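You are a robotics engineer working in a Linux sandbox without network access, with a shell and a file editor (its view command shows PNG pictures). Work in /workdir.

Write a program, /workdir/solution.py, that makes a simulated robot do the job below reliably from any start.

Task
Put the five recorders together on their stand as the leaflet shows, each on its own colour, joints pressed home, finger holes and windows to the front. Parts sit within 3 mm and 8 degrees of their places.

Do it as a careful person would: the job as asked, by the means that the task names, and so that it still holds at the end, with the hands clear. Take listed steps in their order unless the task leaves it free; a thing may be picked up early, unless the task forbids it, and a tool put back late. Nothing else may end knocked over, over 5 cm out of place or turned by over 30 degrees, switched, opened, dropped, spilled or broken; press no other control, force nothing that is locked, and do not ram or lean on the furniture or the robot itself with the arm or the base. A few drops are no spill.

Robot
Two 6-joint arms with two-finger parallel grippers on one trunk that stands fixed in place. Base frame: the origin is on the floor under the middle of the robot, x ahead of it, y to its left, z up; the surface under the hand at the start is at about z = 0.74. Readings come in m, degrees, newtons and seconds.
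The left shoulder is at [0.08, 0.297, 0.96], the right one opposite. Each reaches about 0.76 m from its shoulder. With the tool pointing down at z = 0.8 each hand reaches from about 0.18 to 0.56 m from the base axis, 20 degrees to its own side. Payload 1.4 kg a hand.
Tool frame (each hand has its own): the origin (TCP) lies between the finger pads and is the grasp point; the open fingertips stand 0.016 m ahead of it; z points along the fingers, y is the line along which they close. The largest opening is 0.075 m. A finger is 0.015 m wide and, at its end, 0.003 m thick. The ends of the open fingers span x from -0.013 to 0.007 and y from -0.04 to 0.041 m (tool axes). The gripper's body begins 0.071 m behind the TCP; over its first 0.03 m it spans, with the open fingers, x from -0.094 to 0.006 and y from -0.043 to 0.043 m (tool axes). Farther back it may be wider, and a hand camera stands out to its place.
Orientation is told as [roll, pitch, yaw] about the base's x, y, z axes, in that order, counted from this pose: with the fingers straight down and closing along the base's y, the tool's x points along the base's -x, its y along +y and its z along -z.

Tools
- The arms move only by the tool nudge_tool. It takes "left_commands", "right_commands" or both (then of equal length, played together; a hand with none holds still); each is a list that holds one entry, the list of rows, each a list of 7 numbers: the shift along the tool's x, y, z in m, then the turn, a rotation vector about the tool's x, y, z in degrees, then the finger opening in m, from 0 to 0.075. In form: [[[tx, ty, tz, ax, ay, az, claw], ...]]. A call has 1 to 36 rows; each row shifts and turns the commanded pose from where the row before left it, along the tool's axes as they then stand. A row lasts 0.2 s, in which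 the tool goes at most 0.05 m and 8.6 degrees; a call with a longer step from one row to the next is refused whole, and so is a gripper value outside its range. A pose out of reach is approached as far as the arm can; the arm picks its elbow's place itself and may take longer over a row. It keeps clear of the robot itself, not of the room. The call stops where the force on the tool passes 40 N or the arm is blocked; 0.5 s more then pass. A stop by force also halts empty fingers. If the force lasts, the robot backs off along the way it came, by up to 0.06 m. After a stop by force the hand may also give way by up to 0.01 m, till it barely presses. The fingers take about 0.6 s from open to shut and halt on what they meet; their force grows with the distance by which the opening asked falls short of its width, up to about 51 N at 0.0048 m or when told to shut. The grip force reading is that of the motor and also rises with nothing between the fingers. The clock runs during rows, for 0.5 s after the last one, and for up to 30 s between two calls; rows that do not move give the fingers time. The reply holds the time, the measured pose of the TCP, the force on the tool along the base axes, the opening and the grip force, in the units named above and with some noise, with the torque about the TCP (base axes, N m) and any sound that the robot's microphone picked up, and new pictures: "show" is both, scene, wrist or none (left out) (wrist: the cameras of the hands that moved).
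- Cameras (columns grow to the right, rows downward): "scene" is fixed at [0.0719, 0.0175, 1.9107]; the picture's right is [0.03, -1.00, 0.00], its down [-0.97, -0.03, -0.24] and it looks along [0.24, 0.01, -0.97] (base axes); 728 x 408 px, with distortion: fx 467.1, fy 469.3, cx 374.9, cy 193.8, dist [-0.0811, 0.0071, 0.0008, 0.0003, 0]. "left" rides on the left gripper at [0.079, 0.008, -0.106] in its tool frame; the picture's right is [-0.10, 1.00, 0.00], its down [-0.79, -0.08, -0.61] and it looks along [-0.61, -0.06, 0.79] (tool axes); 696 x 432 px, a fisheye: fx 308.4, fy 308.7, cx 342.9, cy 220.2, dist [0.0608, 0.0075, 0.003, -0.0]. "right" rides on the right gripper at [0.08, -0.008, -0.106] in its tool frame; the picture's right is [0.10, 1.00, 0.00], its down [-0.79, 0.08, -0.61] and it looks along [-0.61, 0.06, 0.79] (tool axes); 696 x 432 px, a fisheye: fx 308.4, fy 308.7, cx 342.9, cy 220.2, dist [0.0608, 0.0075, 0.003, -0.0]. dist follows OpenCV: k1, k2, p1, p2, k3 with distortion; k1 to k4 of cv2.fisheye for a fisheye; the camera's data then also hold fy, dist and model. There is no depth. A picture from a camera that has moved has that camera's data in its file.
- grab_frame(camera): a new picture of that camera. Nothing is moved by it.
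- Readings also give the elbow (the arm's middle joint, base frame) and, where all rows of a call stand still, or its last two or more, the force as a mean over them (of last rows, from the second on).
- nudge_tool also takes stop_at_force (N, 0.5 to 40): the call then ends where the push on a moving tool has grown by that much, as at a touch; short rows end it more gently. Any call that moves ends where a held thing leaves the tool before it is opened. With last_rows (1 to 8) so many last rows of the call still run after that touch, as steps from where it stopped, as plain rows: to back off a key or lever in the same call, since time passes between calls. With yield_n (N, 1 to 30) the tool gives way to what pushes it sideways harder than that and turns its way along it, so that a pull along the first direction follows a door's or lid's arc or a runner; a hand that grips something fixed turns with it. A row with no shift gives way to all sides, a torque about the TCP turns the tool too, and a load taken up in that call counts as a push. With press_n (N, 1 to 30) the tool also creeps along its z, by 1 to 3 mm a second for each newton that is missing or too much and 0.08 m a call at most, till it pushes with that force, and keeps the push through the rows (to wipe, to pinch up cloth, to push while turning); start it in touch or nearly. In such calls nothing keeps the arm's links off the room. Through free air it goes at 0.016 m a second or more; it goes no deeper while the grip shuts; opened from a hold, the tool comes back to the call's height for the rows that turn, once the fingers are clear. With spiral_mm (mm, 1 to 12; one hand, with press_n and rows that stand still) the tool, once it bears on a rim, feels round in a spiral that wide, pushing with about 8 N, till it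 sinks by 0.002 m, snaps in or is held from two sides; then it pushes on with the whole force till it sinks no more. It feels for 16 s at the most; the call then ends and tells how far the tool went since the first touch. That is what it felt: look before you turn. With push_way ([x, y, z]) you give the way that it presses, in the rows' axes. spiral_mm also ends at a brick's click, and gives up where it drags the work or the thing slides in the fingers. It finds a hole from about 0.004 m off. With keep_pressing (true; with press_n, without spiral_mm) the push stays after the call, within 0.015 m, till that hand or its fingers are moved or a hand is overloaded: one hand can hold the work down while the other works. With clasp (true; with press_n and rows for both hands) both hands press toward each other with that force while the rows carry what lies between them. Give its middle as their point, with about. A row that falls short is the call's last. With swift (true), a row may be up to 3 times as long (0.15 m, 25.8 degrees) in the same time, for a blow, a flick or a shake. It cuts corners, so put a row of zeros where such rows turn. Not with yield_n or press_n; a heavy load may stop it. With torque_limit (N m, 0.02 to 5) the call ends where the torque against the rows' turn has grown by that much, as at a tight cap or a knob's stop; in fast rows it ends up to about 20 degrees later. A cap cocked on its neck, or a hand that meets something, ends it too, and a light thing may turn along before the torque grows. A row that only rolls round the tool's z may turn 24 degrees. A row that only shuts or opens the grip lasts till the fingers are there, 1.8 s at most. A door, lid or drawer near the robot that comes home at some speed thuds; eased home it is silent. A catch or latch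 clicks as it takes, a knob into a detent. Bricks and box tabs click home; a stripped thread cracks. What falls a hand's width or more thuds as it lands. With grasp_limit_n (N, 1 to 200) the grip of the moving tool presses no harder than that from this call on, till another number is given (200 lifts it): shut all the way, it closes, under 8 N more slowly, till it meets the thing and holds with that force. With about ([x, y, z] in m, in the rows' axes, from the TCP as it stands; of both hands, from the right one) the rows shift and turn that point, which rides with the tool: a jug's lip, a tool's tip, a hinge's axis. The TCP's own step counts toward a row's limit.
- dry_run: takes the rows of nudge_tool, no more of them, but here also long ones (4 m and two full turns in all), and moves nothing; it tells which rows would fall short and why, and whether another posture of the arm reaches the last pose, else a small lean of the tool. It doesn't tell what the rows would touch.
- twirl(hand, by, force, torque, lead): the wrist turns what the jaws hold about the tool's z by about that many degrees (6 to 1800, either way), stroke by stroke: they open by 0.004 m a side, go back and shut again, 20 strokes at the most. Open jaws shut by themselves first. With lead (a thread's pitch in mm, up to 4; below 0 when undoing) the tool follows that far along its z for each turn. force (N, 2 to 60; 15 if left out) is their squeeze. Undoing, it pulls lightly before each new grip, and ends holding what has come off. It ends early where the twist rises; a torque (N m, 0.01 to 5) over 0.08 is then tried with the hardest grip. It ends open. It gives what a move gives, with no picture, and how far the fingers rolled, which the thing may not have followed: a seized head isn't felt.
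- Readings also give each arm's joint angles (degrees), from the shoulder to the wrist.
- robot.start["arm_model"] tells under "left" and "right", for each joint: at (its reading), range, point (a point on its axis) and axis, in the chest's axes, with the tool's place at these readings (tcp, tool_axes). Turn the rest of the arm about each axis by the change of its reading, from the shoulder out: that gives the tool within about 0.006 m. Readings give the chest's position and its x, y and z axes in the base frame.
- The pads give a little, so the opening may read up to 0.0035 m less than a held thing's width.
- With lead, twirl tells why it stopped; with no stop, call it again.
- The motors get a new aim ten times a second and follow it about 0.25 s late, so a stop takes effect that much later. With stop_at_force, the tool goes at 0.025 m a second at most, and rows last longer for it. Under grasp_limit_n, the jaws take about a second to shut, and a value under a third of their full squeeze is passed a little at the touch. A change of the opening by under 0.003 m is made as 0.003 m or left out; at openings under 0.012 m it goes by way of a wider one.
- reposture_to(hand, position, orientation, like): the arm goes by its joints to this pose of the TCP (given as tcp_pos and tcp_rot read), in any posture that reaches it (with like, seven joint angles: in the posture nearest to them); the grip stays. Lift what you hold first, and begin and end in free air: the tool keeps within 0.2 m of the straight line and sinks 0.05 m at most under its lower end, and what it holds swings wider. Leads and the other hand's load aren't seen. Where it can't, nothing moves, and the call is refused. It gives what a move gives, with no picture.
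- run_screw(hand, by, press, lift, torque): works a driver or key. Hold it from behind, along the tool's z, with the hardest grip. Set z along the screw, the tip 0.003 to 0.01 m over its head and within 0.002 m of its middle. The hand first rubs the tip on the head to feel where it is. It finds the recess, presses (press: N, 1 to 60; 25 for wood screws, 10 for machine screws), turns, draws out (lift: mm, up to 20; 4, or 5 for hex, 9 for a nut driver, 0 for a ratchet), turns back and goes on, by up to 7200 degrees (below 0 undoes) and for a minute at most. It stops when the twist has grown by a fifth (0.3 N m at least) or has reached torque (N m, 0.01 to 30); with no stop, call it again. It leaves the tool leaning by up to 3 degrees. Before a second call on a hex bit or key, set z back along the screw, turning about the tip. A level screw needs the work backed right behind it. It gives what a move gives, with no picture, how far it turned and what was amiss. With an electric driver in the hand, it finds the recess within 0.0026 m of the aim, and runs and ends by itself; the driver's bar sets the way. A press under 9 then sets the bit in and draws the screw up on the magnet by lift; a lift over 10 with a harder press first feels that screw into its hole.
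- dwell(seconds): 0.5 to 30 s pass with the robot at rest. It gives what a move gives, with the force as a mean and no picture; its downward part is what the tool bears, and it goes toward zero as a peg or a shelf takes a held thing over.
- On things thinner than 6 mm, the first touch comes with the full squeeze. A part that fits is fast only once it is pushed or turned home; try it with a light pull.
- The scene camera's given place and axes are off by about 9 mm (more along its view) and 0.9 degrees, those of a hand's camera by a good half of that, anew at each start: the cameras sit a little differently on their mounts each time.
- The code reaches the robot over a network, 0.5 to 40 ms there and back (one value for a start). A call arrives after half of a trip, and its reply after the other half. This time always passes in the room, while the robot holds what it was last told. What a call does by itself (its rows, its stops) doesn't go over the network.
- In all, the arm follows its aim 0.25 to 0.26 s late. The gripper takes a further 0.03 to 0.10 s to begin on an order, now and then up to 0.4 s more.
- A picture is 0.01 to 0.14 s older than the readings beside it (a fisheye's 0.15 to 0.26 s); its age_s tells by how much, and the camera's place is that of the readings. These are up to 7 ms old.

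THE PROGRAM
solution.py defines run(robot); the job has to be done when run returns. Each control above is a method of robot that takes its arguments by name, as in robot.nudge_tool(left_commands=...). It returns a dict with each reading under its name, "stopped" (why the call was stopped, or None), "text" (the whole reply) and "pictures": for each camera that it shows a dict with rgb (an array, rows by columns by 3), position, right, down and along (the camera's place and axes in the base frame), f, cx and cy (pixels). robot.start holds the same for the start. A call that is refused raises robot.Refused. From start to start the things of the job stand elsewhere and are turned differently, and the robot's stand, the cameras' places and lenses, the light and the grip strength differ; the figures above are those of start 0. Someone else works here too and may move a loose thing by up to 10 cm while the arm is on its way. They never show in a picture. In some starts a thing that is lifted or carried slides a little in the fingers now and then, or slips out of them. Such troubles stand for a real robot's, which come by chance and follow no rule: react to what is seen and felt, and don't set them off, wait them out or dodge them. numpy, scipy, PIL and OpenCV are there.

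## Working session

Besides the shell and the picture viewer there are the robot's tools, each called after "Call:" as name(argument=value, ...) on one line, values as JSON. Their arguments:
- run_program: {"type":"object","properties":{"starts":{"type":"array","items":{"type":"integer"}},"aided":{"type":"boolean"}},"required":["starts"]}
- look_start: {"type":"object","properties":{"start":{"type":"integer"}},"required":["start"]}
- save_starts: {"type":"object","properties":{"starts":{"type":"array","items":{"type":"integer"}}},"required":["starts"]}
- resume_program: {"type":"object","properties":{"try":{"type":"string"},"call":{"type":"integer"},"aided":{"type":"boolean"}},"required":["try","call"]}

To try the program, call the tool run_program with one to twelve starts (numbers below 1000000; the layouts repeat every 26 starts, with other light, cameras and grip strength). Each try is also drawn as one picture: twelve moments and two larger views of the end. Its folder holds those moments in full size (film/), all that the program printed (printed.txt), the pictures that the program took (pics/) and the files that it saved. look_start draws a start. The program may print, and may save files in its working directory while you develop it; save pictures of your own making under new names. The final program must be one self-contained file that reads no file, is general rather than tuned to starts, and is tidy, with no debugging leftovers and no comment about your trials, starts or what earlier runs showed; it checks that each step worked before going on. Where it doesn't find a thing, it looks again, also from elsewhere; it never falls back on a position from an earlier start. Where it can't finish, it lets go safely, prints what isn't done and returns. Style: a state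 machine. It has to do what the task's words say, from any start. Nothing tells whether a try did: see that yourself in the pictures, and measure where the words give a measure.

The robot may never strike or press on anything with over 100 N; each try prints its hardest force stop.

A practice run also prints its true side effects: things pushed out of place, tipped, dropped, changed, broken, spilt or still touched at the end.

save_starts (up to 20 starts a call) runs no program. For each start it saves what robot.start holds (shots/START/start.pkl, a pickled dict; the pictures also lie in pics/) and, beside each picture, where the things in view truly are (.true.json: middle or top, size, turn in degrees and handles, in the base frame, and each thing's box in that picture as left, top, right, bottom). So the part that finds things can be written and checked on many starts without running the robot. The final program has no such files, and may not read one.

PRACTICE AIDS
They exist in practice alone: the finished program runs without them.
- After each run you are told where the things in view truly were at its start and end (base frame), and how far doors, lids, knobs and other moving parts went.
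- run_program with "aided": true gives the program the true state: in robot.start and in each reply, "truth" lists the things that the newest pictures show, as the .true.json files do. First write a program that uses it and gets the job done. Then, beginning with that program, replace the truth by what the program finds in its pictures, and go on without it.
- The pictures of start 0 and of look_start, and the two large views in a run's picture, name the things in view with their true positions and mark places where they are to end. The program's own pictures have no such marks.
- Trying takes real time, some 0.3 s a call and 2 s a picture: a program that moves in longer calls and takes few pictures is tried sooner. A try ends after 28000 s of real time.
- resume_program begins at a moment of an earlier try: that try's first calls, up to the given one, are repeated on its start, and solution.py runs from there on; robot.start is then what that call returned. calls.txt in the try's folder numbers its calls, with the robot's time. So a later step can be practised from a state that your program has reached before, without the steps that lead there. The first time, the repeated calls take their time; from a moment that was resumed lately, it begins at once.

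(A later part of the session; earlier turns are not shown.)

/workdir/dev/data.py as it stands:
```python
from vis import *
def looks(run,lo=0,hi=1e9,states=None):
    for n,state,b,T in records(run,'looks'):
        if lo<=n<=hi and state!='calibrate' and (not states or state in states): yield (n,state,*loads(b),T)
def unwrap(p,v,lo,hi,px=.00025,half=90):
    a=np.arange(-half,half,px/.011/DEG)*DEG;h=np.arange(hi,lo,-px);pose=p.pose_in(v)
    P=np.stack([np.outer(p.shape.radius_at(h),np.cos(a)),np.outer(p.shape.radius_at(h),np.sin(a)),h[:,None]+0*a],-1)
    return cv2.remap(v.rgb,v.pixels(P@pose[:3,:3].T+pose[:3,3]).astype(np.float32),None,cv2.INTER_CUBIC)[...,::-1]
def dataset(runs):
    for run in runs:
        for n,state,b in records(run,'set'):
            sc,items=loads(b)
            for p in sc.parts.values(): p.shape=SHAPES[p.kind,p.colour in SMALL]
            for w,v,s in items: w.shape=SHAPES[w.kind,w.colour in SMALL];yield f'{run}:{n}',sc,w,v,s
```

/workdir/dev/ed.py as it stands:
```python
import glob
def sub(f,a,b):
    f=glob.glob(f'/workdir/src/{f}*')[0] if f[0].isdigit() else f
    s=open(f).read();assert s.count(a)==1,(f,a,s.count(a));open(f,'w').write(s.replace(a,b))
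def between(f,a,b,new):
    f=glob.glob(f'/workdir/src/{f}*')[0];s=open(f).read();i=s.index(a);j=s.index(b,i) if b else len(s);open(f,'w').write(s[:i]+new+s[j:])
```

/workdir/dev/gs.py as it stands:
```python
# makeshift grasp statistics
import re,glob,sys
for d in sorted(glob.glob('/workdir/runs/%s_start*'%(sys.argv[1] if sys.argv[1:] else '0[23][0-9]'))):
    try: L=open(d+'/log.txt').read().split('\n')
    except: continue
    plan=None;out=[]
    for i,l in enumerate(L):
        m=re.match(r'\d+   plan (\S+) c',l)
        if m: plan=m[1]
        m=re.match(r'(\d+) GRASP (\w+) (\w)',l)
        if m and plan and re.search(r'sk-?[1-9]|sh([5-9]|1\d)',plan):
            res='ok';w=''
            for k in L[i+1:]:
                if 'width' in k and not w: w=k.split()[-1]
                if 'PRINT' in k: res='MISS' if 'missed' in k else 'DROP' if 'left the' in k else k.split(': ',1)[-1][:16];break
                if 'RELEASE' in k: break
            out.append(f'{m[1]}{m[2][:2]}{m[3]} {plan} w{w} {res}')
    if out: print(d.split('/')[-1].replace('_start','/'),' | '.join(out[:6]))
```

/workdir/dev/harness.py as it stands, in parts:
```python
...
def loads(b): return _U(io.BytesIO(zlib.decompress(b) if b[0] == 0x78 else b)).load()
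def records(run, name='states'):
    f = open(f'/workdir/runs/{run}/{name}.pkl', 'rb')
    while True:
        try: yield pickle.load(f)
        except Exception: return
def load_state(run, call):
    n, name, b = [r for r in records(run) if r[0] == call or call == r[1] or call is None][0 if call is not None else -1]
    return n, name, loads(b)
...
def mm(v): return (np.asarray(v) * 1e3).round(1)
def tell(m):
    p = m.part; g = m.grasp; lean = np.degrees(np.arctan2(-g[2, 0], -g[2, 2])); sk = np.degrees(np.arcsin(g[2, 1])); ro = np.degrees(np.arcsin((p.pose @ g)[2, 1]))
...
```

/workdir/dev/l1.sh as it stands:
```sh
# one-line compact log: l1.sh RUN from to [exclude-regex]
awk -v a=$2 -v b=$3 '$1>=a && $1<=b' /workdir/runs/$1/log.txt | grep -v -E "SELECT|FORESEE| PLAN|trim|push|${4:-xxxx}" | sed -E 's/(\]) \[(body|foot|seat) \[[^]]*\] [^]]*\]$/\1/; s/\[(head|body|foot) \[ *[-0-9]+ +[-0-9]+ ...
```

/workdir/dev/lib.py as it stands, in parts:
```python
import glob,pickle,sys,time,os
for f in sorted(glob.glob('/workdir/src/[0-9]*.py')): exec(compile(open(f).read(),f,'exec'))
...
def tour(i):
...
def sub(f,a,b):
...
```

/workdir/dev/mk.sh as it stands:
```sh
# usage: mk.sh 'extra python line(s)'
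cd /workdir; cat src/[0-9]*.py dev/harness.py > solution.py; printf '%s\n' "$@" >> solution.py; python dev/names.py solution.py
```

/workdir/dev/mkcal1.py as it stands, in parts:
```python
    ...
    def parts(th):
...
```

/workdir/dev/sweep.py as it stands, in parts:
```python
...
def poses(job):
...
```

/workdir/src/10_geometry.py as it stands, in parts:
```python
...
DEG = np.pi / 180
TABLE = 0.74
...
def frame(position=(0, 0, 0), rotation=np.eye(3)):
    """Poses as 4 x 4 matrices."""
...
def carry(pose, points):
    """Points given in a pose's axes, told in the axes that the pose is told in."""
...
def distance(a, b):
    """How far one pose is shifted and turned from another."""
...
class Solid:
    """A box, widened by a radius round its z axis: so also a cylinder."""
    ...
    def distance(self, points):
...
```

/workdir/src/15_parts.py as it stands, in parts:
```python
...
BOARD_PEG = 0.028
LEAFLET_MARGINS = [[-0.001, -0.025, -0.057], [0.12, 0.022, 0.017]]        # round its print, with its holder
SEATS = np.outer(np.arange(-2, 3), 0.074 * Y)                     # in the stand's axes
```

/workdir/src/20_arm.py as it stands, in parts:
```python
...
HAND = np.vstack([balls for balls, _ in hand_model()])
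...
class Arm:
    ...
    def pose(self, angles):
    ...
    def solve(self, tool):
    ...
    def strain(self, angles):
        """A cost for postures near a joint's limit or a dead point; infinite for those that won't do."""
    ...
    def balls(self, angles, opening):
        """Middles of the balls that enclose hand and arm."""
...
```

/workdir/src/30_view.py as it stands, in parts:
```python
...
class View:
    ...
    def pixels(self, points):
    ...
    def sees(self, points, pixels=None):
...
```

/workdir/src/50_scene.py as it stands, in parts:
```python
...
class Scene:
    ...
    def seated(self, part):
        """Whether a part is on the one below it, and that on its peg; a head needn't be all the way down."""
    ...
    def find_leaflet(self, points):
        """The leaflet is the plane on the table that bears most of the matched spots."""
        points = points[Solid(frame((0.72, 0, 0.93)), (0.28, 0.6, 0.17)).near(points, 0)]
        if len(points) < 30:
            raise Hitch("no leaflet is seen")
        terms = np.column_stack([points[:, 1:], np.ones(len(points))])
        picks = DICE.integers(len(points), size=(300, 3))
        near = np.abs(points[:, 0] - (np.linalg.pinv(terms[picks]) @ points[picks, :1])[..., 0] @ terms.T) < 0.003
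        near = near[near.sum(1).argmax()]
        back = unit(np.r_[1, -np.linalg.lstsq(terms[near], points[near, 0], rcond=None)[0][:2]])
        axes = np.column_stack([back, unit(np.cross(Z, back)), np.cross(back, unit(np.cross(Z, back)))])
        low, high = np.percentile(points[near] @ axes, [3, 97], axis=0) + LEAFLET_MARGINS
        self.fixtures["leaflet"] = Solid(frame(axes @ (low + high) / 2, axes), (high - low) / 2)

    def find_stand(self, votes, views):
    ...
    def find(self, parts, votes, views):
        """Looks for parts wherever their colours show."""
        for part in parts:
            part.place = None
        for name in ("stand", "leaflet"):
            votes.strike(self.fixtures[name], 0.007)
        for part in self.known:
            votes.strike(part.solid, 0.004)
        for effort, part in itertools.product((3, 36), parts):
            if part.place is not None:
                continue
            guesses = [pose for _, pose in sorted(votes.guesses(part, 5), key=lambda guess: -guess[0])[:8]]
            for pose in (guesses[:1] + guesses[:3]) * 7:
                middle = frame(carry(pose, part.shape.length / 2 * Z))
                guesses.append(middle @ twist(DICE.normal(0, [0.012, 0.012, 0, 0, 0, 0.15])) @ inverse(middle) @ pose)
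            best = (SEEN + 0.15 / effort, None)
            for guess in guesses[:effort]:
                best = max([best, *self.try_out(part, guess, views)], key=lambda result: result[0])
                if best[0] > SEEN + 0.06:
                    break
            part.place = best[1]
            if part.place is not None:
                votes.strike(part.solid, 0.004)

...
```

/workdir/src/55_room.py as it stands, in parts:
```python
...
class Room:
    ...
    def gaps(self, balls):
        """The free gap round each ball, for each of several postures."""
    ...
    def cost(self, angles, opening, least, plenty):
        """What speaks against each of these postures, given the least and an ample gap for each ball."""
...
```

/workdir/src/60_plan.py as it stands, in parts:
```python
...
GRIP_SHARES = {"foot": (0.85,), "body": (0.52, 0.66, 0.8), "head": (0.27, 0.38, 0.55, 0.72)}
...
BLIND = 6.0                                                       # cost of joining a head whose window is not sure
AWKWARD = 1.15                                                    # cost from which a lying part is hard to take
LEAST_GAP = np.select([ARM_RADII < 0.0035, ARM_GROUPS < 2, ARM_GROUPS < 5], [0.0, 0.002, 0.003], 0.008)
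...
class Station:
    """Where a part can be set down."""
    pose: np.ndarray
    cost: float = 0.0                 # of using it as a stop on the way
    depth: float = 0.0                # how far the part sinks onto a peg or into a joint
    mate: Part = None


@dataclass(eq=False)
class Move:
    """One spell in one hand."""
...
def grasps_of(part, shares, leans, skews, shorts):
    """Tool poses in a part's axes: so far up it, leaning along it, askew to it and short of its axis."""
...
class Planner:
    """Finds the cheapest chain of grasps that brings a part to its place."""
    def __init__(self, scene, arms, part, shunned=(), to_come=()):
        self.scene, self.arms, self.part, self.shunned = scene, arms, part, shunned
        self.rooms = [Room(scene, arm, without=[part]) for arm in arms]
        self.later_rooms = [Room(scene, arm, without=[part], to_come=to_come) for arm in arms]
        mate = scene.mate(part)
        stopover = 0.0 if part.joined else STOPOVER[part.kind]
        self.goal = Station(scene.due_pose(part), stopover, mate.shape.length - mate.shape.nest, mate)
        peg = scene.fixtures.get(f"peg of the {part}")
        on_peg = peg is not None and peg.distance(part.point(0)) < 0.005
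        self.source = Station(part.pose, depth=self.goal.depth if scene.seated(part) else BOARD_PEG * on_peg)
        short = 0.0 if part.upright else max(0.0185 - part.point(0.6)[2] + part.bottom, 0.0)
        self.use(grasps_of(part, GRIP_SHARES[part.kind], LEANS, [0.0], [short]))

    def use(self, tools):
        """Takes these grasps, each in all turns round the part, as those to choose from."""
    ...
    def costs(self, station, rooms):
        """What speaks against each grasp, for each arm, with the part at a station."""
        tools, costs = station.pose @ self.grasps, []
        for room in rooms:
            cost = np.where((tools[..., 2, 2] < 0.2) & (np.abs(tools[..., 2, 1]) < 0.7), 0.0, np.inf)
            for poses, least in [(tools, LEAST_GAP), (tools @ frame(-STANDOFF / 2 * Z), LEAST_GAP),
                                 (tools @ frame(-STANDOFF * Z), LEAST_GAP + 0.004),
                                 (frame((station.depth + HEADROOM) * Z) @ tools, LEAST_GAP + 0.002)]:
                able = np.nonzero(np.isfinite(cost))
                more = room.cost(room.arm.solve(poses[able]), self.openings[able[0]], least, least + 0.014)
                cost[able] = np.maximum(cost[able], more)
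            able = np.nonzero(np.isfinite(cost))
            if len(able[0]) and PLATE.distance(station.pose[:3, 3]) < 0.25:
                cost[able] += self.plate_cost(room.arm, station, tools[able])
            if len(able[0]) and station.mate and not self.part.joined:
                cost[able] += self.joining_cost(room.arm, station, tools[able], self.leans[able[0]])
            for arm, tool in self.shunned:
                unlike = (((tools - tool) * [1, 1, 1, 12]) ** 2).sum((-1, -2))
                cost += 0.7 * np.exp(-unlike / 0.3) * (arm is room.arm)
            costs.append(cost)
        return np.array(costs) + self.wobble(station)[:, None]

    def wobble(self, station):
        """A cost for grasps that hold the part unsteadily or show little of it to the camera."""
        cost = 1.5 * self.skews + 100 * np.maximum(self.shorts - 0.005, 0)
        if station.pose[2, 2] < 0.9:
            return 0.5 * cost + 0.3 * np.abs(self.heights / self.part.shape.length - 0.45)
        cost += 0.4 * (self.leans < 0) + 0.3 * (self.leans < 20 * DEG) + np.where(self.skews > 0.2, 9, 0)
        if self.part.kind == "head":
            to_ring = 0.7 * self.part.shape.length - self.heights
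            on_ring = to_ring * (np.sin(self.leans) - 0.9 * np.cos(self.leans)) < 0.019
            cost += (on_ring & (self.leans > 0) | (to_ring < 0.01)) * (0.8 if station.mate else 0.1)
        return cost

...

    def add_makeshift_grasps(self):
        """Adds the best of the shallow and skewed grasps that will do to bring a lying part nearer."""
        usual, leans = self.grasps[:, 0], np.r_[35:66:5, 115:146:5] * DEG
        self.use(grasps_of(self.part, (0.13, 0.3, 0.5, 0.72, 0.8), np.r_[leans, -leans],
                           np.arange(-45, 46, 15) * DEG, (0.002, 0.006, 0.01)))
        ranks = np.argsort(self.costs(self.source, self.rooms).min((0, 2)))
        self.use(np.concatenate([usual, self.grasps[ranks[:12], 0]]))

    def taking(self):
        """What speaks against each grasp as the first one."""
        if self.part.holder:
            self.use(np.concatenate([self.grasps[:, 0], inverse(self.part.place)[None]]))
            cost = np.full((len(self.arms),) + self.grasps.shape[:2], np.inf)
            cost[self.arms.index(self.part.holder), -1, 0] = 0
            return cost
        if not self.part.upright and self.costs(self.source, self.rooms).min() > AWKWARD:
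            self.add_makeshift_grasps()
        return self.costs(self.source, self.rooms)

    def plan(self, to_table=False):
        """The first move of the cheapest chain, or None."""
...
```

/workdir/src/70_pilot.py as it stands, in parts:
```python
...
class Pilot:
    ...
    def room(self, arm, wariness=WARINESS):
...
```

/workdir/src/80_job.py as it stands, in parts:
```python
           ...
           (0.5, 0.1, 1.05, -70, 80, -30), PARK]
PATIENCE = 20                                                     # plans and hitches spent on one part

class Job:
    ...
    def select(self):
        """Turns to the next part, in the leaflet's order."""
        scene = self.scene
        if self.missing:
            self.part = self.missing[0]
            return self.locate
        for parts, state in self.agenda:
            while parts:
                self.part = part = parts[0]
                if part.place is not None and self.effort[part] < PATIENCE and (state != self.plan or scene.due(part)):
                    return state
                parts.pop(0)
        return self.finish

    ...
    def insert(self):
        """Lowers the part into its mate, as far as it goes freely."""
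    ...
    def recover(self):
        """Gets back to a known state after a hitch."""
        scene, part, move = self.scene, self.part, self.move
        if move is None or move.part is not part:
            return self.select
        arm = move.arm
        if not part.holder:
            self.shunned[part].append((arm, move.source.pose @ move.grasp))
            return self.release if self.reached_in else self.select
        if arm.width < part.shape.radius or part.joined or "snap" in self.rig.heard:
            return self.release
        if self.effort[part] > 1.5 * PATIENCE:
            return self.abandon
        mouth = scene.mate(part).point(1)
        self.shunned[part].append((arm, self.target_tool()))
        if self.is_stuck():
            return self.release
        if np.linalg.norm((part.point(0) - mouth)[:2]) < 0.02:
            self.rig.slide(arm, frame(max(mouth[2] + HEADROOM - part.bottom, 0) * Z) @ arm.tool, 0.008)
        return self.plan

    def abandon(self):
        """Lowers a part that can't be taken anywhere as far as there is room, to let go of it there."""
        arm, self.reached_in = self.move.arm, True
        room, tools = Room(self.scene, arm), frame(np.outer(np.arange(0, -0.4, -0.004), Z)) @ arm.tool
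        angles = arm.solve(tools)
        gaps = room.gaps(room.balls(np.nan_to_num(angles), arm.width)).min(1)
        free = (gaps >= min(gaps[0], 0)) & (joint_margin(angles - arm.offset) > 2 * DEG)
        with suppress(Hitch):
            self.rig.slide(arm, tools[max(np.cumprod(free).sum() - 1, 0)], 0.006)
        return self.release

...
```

View /workdir/dev/a.png

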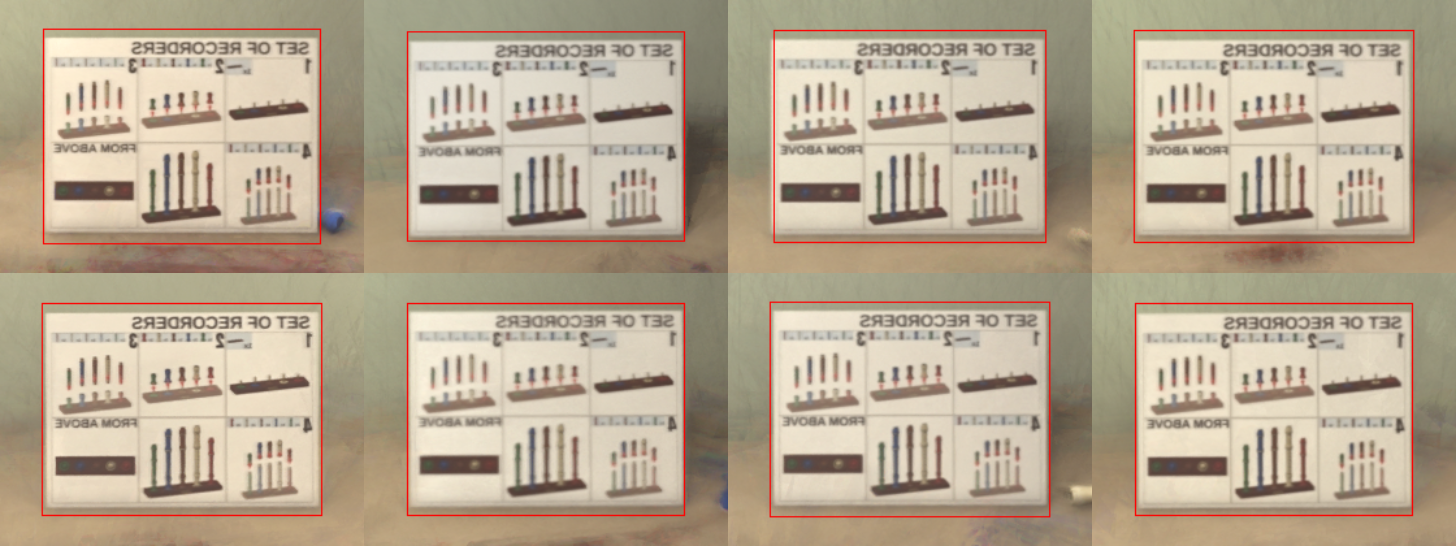

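```bash
cd /workdir/dev; cat > z3.py <<'E'
from lib import *
run='036_start46';ims=[]
def draw(v,L,c):
    im=cv2.resize(np.clip(v.rgb*1.4,0,255).astype(np.uint8),None,fx=2,fy=2)
    for inset,col in((0,(255,0,0)),(.05,(0,255,0)),(.1,(0,255,255))):
        x,y,z=L.half;y-=inset
        P=[carry(L.pose,p) for p in([-x,y,-z],[-x,y,z],[x,y,z],[x,y,-z+.07],[-x,y,-z])]
        for a,b in zip(P,P[1:]):
            for q in v.pixels(np.linspace(a,b,30)): cv2.circle(im,(2*q).round().astype(int).tolist(),1,col,-1)
    return cv2.getRectSubPix(im,(440,440),tuple(map(float,2*v.pixels(np.array([c]))[0])))[::-1,::-1]
for n,st,b,T in records(run,'looks'):
    if n==180: job,vs=loads(b);ims.append(draw(vs[0],job.scene.fixtures['leaflet'],[.72,.19,.8]))
n,name,j0=load_state(run,'survey');j0.scene.find_leaflet(j0.points)
for v in sorted(j0.views,key=lambda v:np.linalg.norm(v.eye-[.8,.55,.85]))[:12]:
    if v.sees(np.array([[.74,.17,.78]]))[0]: ims.append(draw(v,j0.scene.fixtures['leaflet'],[.72,.17,.82]))
cv2.imwrite('a.png',np.hstack(ims[:3])[...,::-1])
E
python z3.py
```

```text
(no output)
```

View /workdir/dev/a.png

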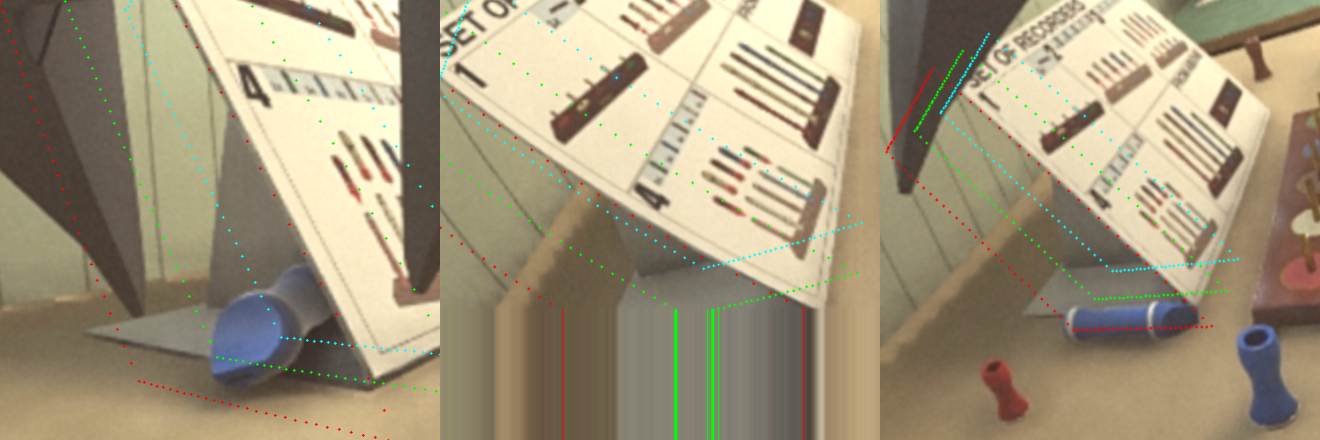

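```bash
cd /workdir/dev; rm -rf src_bak4; cp -r ../src src_bak4; python - <<'E'
from ed import *
sub('15','''LEAFLET_MARGINS = [[-0.001, -0.025, -0.057], [0.12, 0.022, 0.017]]        # round its print, with its holder
''','''LEAFLET_MARGINS = [[-0.001, -0.025, -0.057], [0.007, 0.022, 0.017]]       # round its print
''')
sub('50','''        self.fixtures["leaflet"] = Solid(frame(axes @ (low + high) / 2, axes), (high - low) / 2)
''','''        pose, half = frame(axes @ (low + high) / 2, axes), (high - low) / 2
        self.fixtures["leaflet"] = Solid(pose, half)
        self.fixtures["prop"] = Solid(pose @ frame(0.055 * X), half + [0.055, -0.04, 0])
''')
sub('50','''("stand", "leaflet"):''','''("stand", "leaflet", "prop"):''')
between('60','    def add_makeshift_grasps','    def taking','''    def add_makeshift_grasps(self):
        """Adds the best of the shallow and skewed grasps that will do to bring a part nearer."""
        part, usual, leans = self.part, self.grasps[:, 0], np.r_[35:66:5, 115:146:5] * DEG
        if part.upright:
            self.use(grasps_of(part, GRIP_SHARES[part.kind], np.arange(50, 80, 2) * DEG, [0.0], (0.005, 0.009)))
        else:
            self.use(grasps_of(part, (0.13, 0.3, 0.5, 0.62, 0.72, 0.8), np.r_[leans, -leans],
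                               np.arange(-30, 31, 15) * DEG, (0.002, 0.006, 0.01)))
        ranks = np.argsort(self.costs(self.source, self.rooms).min((0, 2)))
        self.use(np.concatenate([usual, self.grasps[ranks[:12], 0]]))

''')
sub('60','''        if not self.part.upright and self.costs(self.source, self.rooms).min() > AWKWARD:''','''        if not self.scene.seated(self.part) and self.costs(self.source, self.rooms).min() > AWKWARD:''')
sub('60','# cost from which a lying part is hard to take','# cost from which a loose part is hard to take')
E
cat > z4.py <<'E'
from lib import *
def relief(sc):
    L=sc.fixtures['leaflet'];pose=L.pose@frame((.004-L.half[0])*X);half=np.r_[.004,L.half[1:]]
    sc.fixtures['leaflet']=Solid(pose,half);sc.fixtures['prop']=Solid(pose@frame(.055*X),half+[.055,-.04,0])
for call in('select',171):
  n,name,job=load_state('036_start46',call);sc=job.scene;relief(sc)
  for k in (('blue','head'),('red','foot')):
    p=sc.parts[k];pl=Planner(sc,job.rig.arms,p);t=time.time();m=pl.plan();print(call,p,m and tell(m),time.time()-t)
    c=pl.costs(pl.source,pl.rooms)
    for i in np.argsort(c,axis=None)[:5]:
        s,r,st=np.unravel_index(i,c.shape)
        if np.isfinite(c[s,r,st]): print('   ',tell(Move(p,job.rig.arms[s],pl.grasps[r,st],0,pl.source,pl.source,False,c[s,r,st])),(job.rig.arms[s].solve(p.pose@pl.grasps[r,st])/DEG).round())
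E
python z4.py
```

```text
select blue head None 0.40619874000549316
select red foot L60/0.90s c2.2 0.5120227336883545
    L58/0.94t c1.1 [ 6. 84. 31. 10. 18. 12.]
    L60/0.94t c1.1 [ 7. 81. 37.  4. 19. 12.]
    L60/0.90t c1.2 [ 7. 83. 34.  6. 18. 12.]
    L58/0.90t c1.6 [ 6. 87. 25. 13. 18. 12.]
171 blue head L-60/0.84(sk-30,ro-16,sh9)l c8.3 2.058030605316162
    L-55/0.84(sk-30,ro-16,sh9)l c1.7 [ 2. 72. 50. 26. 34. 18.]
    L-60/0.84(sk-30,ro-16,sh9)l c2.2 [ 1. 80. 33. 42. 32. 20.]
171 red foot L58/0.90s c1.6 0.11394309997558594
    L58/0.90t c0.6 [ 2. 81. 37.  5. -2. -1.]
    L58/0.94t c0.6 [ 2. 79. 41.  3. -2. -1.]
    L58/0.90t c0.7 [ 4. 82. 35.  6.  8.  5.]
    L58/0.94t c0.7 [ 4. 80. 39.  4.  8.  5.]
    L56/0.95t c0.7 [ 2. 82. 34.  9. -2. -1.]
```

```bash
cd /workdir/dev; cat > z5.py <<'E'
from lib import *
def relief(sc):
    L=sc.fixtures['leaflet'];pose=L.pose@frame((.004-L.half[0])*X);half=np.r_[.004,L.half[1:]]
    sc.fixtures['leaflet']=Solid(pose,half);sc.fixtures['prop']=Solid(pose@frame(.055*X),half+[.055,-.04,0])
n,name,job=load_state('036_start46',171);sc=job.scene;relief(sc);p=sc.parts['blue','head'];arm=job.rig.arms[0]
pl=Planner(sc,job.rig.arms,p);room=pl.rooms[0]
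pl.use(grasps_of(p,(.3,.4,.5,.6,.72,.8),-np.arange(35,70,2.5)*DEG,np.array([-15,0,15])*DEG,(.002,.006,.01)))
tools=(p.pose@pl.grasps).reshape(-1,4,4);A=arm.solve(tools);ok=np.flatnonzero(np.isfinite(arm.strain(A))&(tools[:,2,2]<0));op=np.repeat(pl.openings,36)
G=room.gaps(room.balls(A[ok],op[ok,None,None]))-LEAST_GAP
names={id(s):k for k,s in sc.fixtures.items()}
for i in np.argsort(-G.min(1))[:14]:
    j=ok[i];b=G[i].argmin();B=room.balls(A[j],op[j])[b];s=min(room.solids,key=lambda s:s.distance(B))
    print(tell(Move(p,arm,pl.grasps.reshape(-1,4,4)[j],0,pl.source,pl.source,False,0)),mm(op[j]),mm(G[i].min()),b,mm(HAND[min(b,len(HAND)-1)]),names.get(id(s)),arm.strain(A[j]).round(1))
E
python z5.py
```

```text
L-62/0.84(sk0,ro-28,sh9)l c0.0 36.9 -0.1 27 [ 5.6 -1.5 13.5  1.5] leaflet 0.6
L-60/0.84(sk0,ro-28,sh9)l c0.0 37.3 -0.3 27 [ 5.6 -1.5 13.5  1.5] leaflet 0.2
L-60/0.76(sk0,ro-28,sh9)l c0.0 37.3 -0.3 1 [ 5.6  1.5 13.5  1.5] table 0.5
L-57/0.76(sk0,ro-28,sh8)l c0.0 37.7 -0.5 1 [ 5.6  1.5 13.5  1.5] table 0.2
L-57/0.84(sk0,ro-28,sh8)l c0.0 37.7 -0.6 27 [ 5.6 -1.5 13.5  1.5] leaflet 0.0
L-55/0.77(sk0,ro-28,sh8)l c0.0 38.2 -0.8 1 [ 5.6  1.5 13.5  1.5] table 0.0
L-55/0.85(sk0,ro-28,sh8)l c0.0 38.2 -0.8 27 [ 5.6 -1.5 13.5  1.5] leaflet 0.0
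L-57/0.64(sk0,ro-28,sh8)l c0.0 37.7 -0.9 1 [ 5.6  1.5 13.5  1.5] table 1.0
L-47/0.35(sk-15,ro-18,sh8)l c0.0 48.5 -1.0 1 [ 5.6  1.5 13.5  1.5] table 0.9
L-52/0.85(sk0,ro-28,sh8)l c0.0 38.7 -1.1 27 [ 5.6 -1.5 13.5  1.5] leaflet 0.0
L-55/0.65(sk0,ro-28,sh8)l c0.0 38.2 -1.1 1 [ 5.6  1.5 13.5  1.5] table 0.3
L-45/0.36(sk-15,ro-18,sh7)l c0.0 49.1 -1.1 1 [ 5.6  1.5 13.5  1.5] table 0.3
L-52/0.77(sk0,ro-28,sh8)l c0.0 38.7 -1.1 32 [ 4.1 -4.  -3.   4. ] leaflet 0.0
L-50/0.45(sk-15,ro-18,sh8)l c0.0 48.0 -1.2 40 [  2.3  -7.  -25.    7. ] leaflet 0.6
```

```bash
cd /workdir/dev; python - <<'E'
from ed import *
sub('60','''        self.source = Station(part.pose, depth=self.goal.depth if scene.seated(part) else BOARD_PEG * on_peg)
''','''        self.source = Station(part.pose, depth=self.goal.depth if scene.seated(part) else BOARD_PEG * on_peg)
''')
sub('60','''    mate: Part = None

''','''    mate: Part = None
    graze: float = 0.0                # by how much the least gaps may be cut

''')
sub('60','''                more = room.cost(room.arm.solve(poses[able]), self.openings[able[0]], least, least + 0.014)
''','''                angles = room.arm.solve(poses[able])
                more = room.cost(angles, self.openings[able[0]], least - station.graze, least + 0.014)
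''')
sub('60','''        ranks = np.argsort(self.costs(self.source, self.rooms).min((0, 2)))
''','''        if self.costs(self.source, self.rooms).min() > 1.5 * AWKWARD:
            self.source.graze = 0.002
        ranks = np.argsort(self.costs(self.source, self.rooms).min((0, 2)))
''')
sub('60','''        cost = 1.5 * self.skews + 100 * np.maximum(self.shorts - 0.005, 0)
''','''        cost = self.skews + 4 * self.skews ** 2 + 100 * np.maximum(self.shorts - 0.005, 0)
''')
sub('80','''                parts.pop(0)
        return self.finish''','''                del self.effort[parts.pop(0)]
        return self.finish''')
sub('80','''# plans and hitches spent on one part''','''# plans and hitches spent on a part in one stage''')
sub('80','''        if arm.width < part.shape.radius or part.joined or "snap" in self.rig.heard:
            return self.release
''','''        if arm.width < part.shape.radius and not self.reached_in:
            return self.lose
        if arm.width < part.shape.radius or part.joined or "snap" in self.rig.heard:
            return self.release
''')
sub('80','''    def abandon(self):''','''    def lose(self):
        """Notes that the part has left the fingers on the way, and must be sought below."""
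        part = self.part
        part.place, part.holder = frame((TABLE - part.bottom) * Z) @ part.pose, None
        self.missing.insert(0, part)
        return self.select

    def abandon(self):''')
E
python z4.py; cd ..; sh dev/l1.sh 036_start55 486 532 'face'; echo; sh dev/l1.sh 036_start55 281 300 'face'
```

```text
select blue head L-50/0.85(sk0,ro-28,sh8)t c4.4 1.4940252304077148
    L-55/0.85(sk0,ro-28,sh8)l c1.1 [  2.  69.  58.  18.  24. -14.]
    L-50/0.85(sk0,ro-28,sh8)l c1.2 [  2.  65.  69.   6.  23. -17.]
    L-60/0.84(sk0,ro-28,sh9)l c1.3 [  2.  75.  44.  32.  26. -12.]
    L-60/0.84(sk0,ro-18,sh9)l c1.5 [-1. 74. 43. 35. 16. -9.]
    L-55/0.55(sk0,ro-28,sh8)l c2.7 [  2.  86.  24.  35.  24. -15.]
select red foot L60/0.90s c2.2 0.513817310333252
    L58/0.94t c1.1 [ 6. 84. 31. 10. 18. 12.]
    L60/0.94t c1.1 [ 7. 81. 37.  4. 19. 12.]
    L60/0.90t c1.2 [ 7. 83. 34.  6. 18. 12.]
    L58/0.90t c1.6 [ 6. 87. 25. 13. 18. 12.]
171 blue head L-50/0.85(sk0,ro-28,sh8)t c4.4 1.4052026271820068
    L-55/0.85(sk0,ro-28,sh8)l c1.1 [  2.  69.  58.  18.  24. -14.]
    L-50/0.85(sk0,ro-28,sh8)l c1.2 [  2.  65.  69.   6.  23. -17.]
    L-60/0.84(sk0,ro-28,sh9)l c1.3 [  2.  75.  44.  32.  26. -12.]
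    L-60/0.84(sk0,ro-18,sh9)l c1.5 [-1. 74. 43. 35. 16. -9.]
    L-50/0.85(sk-30,ro-16,sh8)l c1.8 [ 3. 68. 62. 14. 35. 15.]
171 red foot L58/0.90s c1.6 0.13195180892944336
    L58/0.90t c0.6 [ 2. 81. 37.  5. -2. -1.]
    L58/0.94t c0.6 [ 2. 79. 41.  3. -2. -1.]
    L58/0.90t c0.7 [ 4. 82. 35.  6.  8.  5.]
    L58/0.94t c0.7 [ 4. 80. 39.  4.  8.  5.]
    L56/0.95t c0.7 [ 2. 82. 34.  9. -2. -1.]
488 width 26.7; LIFT;490 gauge head 0.37 d[-0.1 -0.8 -0.1] r0.4; TRANSPORT;492 ALIGN ;494 gauge head 0.43 d[-1 -3.9 -0.2] r3.8 body 0.62 d[-1 0.5 0] r0.5;496 gauge head 0.45 d[-0.4 -0.2 0.2] r0.8 body 0.63 d[-0.5 -0.2 0] r0.2; INSERT;498 gauge head 0.44 d[-1 -0.7 -0.1] r0.7 body 0.62 d[0.3 -0.1 -0.1] r0.4; PRINT insert (cream head): it has missed the tenon; RECOVER;499 plan L60/0.38! c1.8 0.1s; TRANSPORT;501 ALIGN ;503 gauge head 0.42 d[1 1.1 0.7] r0.4 body 0.61 d[-0.3 0.7 0.7] r0.4;508 gauge head 0.45 d[-0.1 -0.1 -0] r0.1 body 0.63 d[-0.7 -0.1 0.1] r0.1; INSERT;510 gauge head 0.43 d[-0.4 0 0.4] r0.2 body 0.63 d[0.4 0.1 -0.9] r0.7; PRINT insert (cream head): it has missed the tenon; RECOVER;511 plan L60/0.37! c2.5 1.0s; TRANSPORT;513 ALIGN ;515 gauge head 0.45 d[0.7 -0.1 -0.6] r0.3 body 0.62 d[-0.5 -0.6 0.3] r0.2;517 gauge head 0.41 d[-0.1 -0 0] r0.1 body 0.62 d[-0.5 -0.2 -0.3] r0.0; INSERT;519 gauge head 0.47 d[-0.2 0.2 -0.3] r0.1 body 0.64 d[0.1 -0.2 0.1] r0.6; PRINT insert (cream head): it has missed the tenon; RECOVER;520 plan L60/0.37t c2.7 1.0s; TRANSPORT;522 SET_DOWN ;523 gauge head 0.38 d[-1.4 3.2 0.8] r2.4;525 RELEASE ;527 CHECK ;528 sight head 0.50 d[1.1 -2.2 -0.3] r0.3; INSPECT;531 sight head 0.50 d[-1.2 -1 0.1] r0.3; plan L30/0.55! c1.0 0.3s; APPROACH;

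281 ALIGN ;283 gauge body 0.52 d[-0.1 0.1 0.1] r1.4 foot 0.50 d[0.3 0 -0.1] r0.5;288 gauge body 0.56 d[-0.3 -0.1 -0.1] r0.3 foot 0.48 d[0.4 0.1 0] r0.1; INSERT;291 PRINT insert (cream body): it doesn't slide on; RECOVER;292 plan R35/0.65! c0.8 0.1s; TRANSPORT;293 ALIGN ;295 gauge body 0.54 d[0.6 0.1 0.1] r0.1 foot 0.52 d[-0.1 -0.9 -0.5] r0.3;299 gauge body 0.55 d[-0.2 -0.2 -0.1] r0.1 foot 0.48 d[0.3 -0 0.1] r0.3; INSERT;
```

```bash
cd /workdir; cd dev; (timeout 560 python mock.py 20 6 > /tmp/mock.txt 2>&1 &); python smoke0.py | cut -c1-80; sleep 45; cat /tmp/mock.txt; cd ..; sh dev/mk.sh "STOP=lambda job,s: SPY[0].n>1300"; free -m
```

```text
27459 32879 32.38437867164612 [] [('red head', False, False, array([-1. , -0.2])
[]
ok
20 moves 24 calls 314 t27 brh:L-90/0.55lL55/0.56tL50/0.55!
6 moves 22 calls 305 t27 grh:L135/0.06(sk-15,ro9,sh7)lL70/0.74tR40/0.72! blh:L130/0.54lL55/0.39tR45/0.38!
               total        used        free      shared  buff/cache   available
Mem:            3984         387        3389          13         460        3596
Swap:              0           0           0
```

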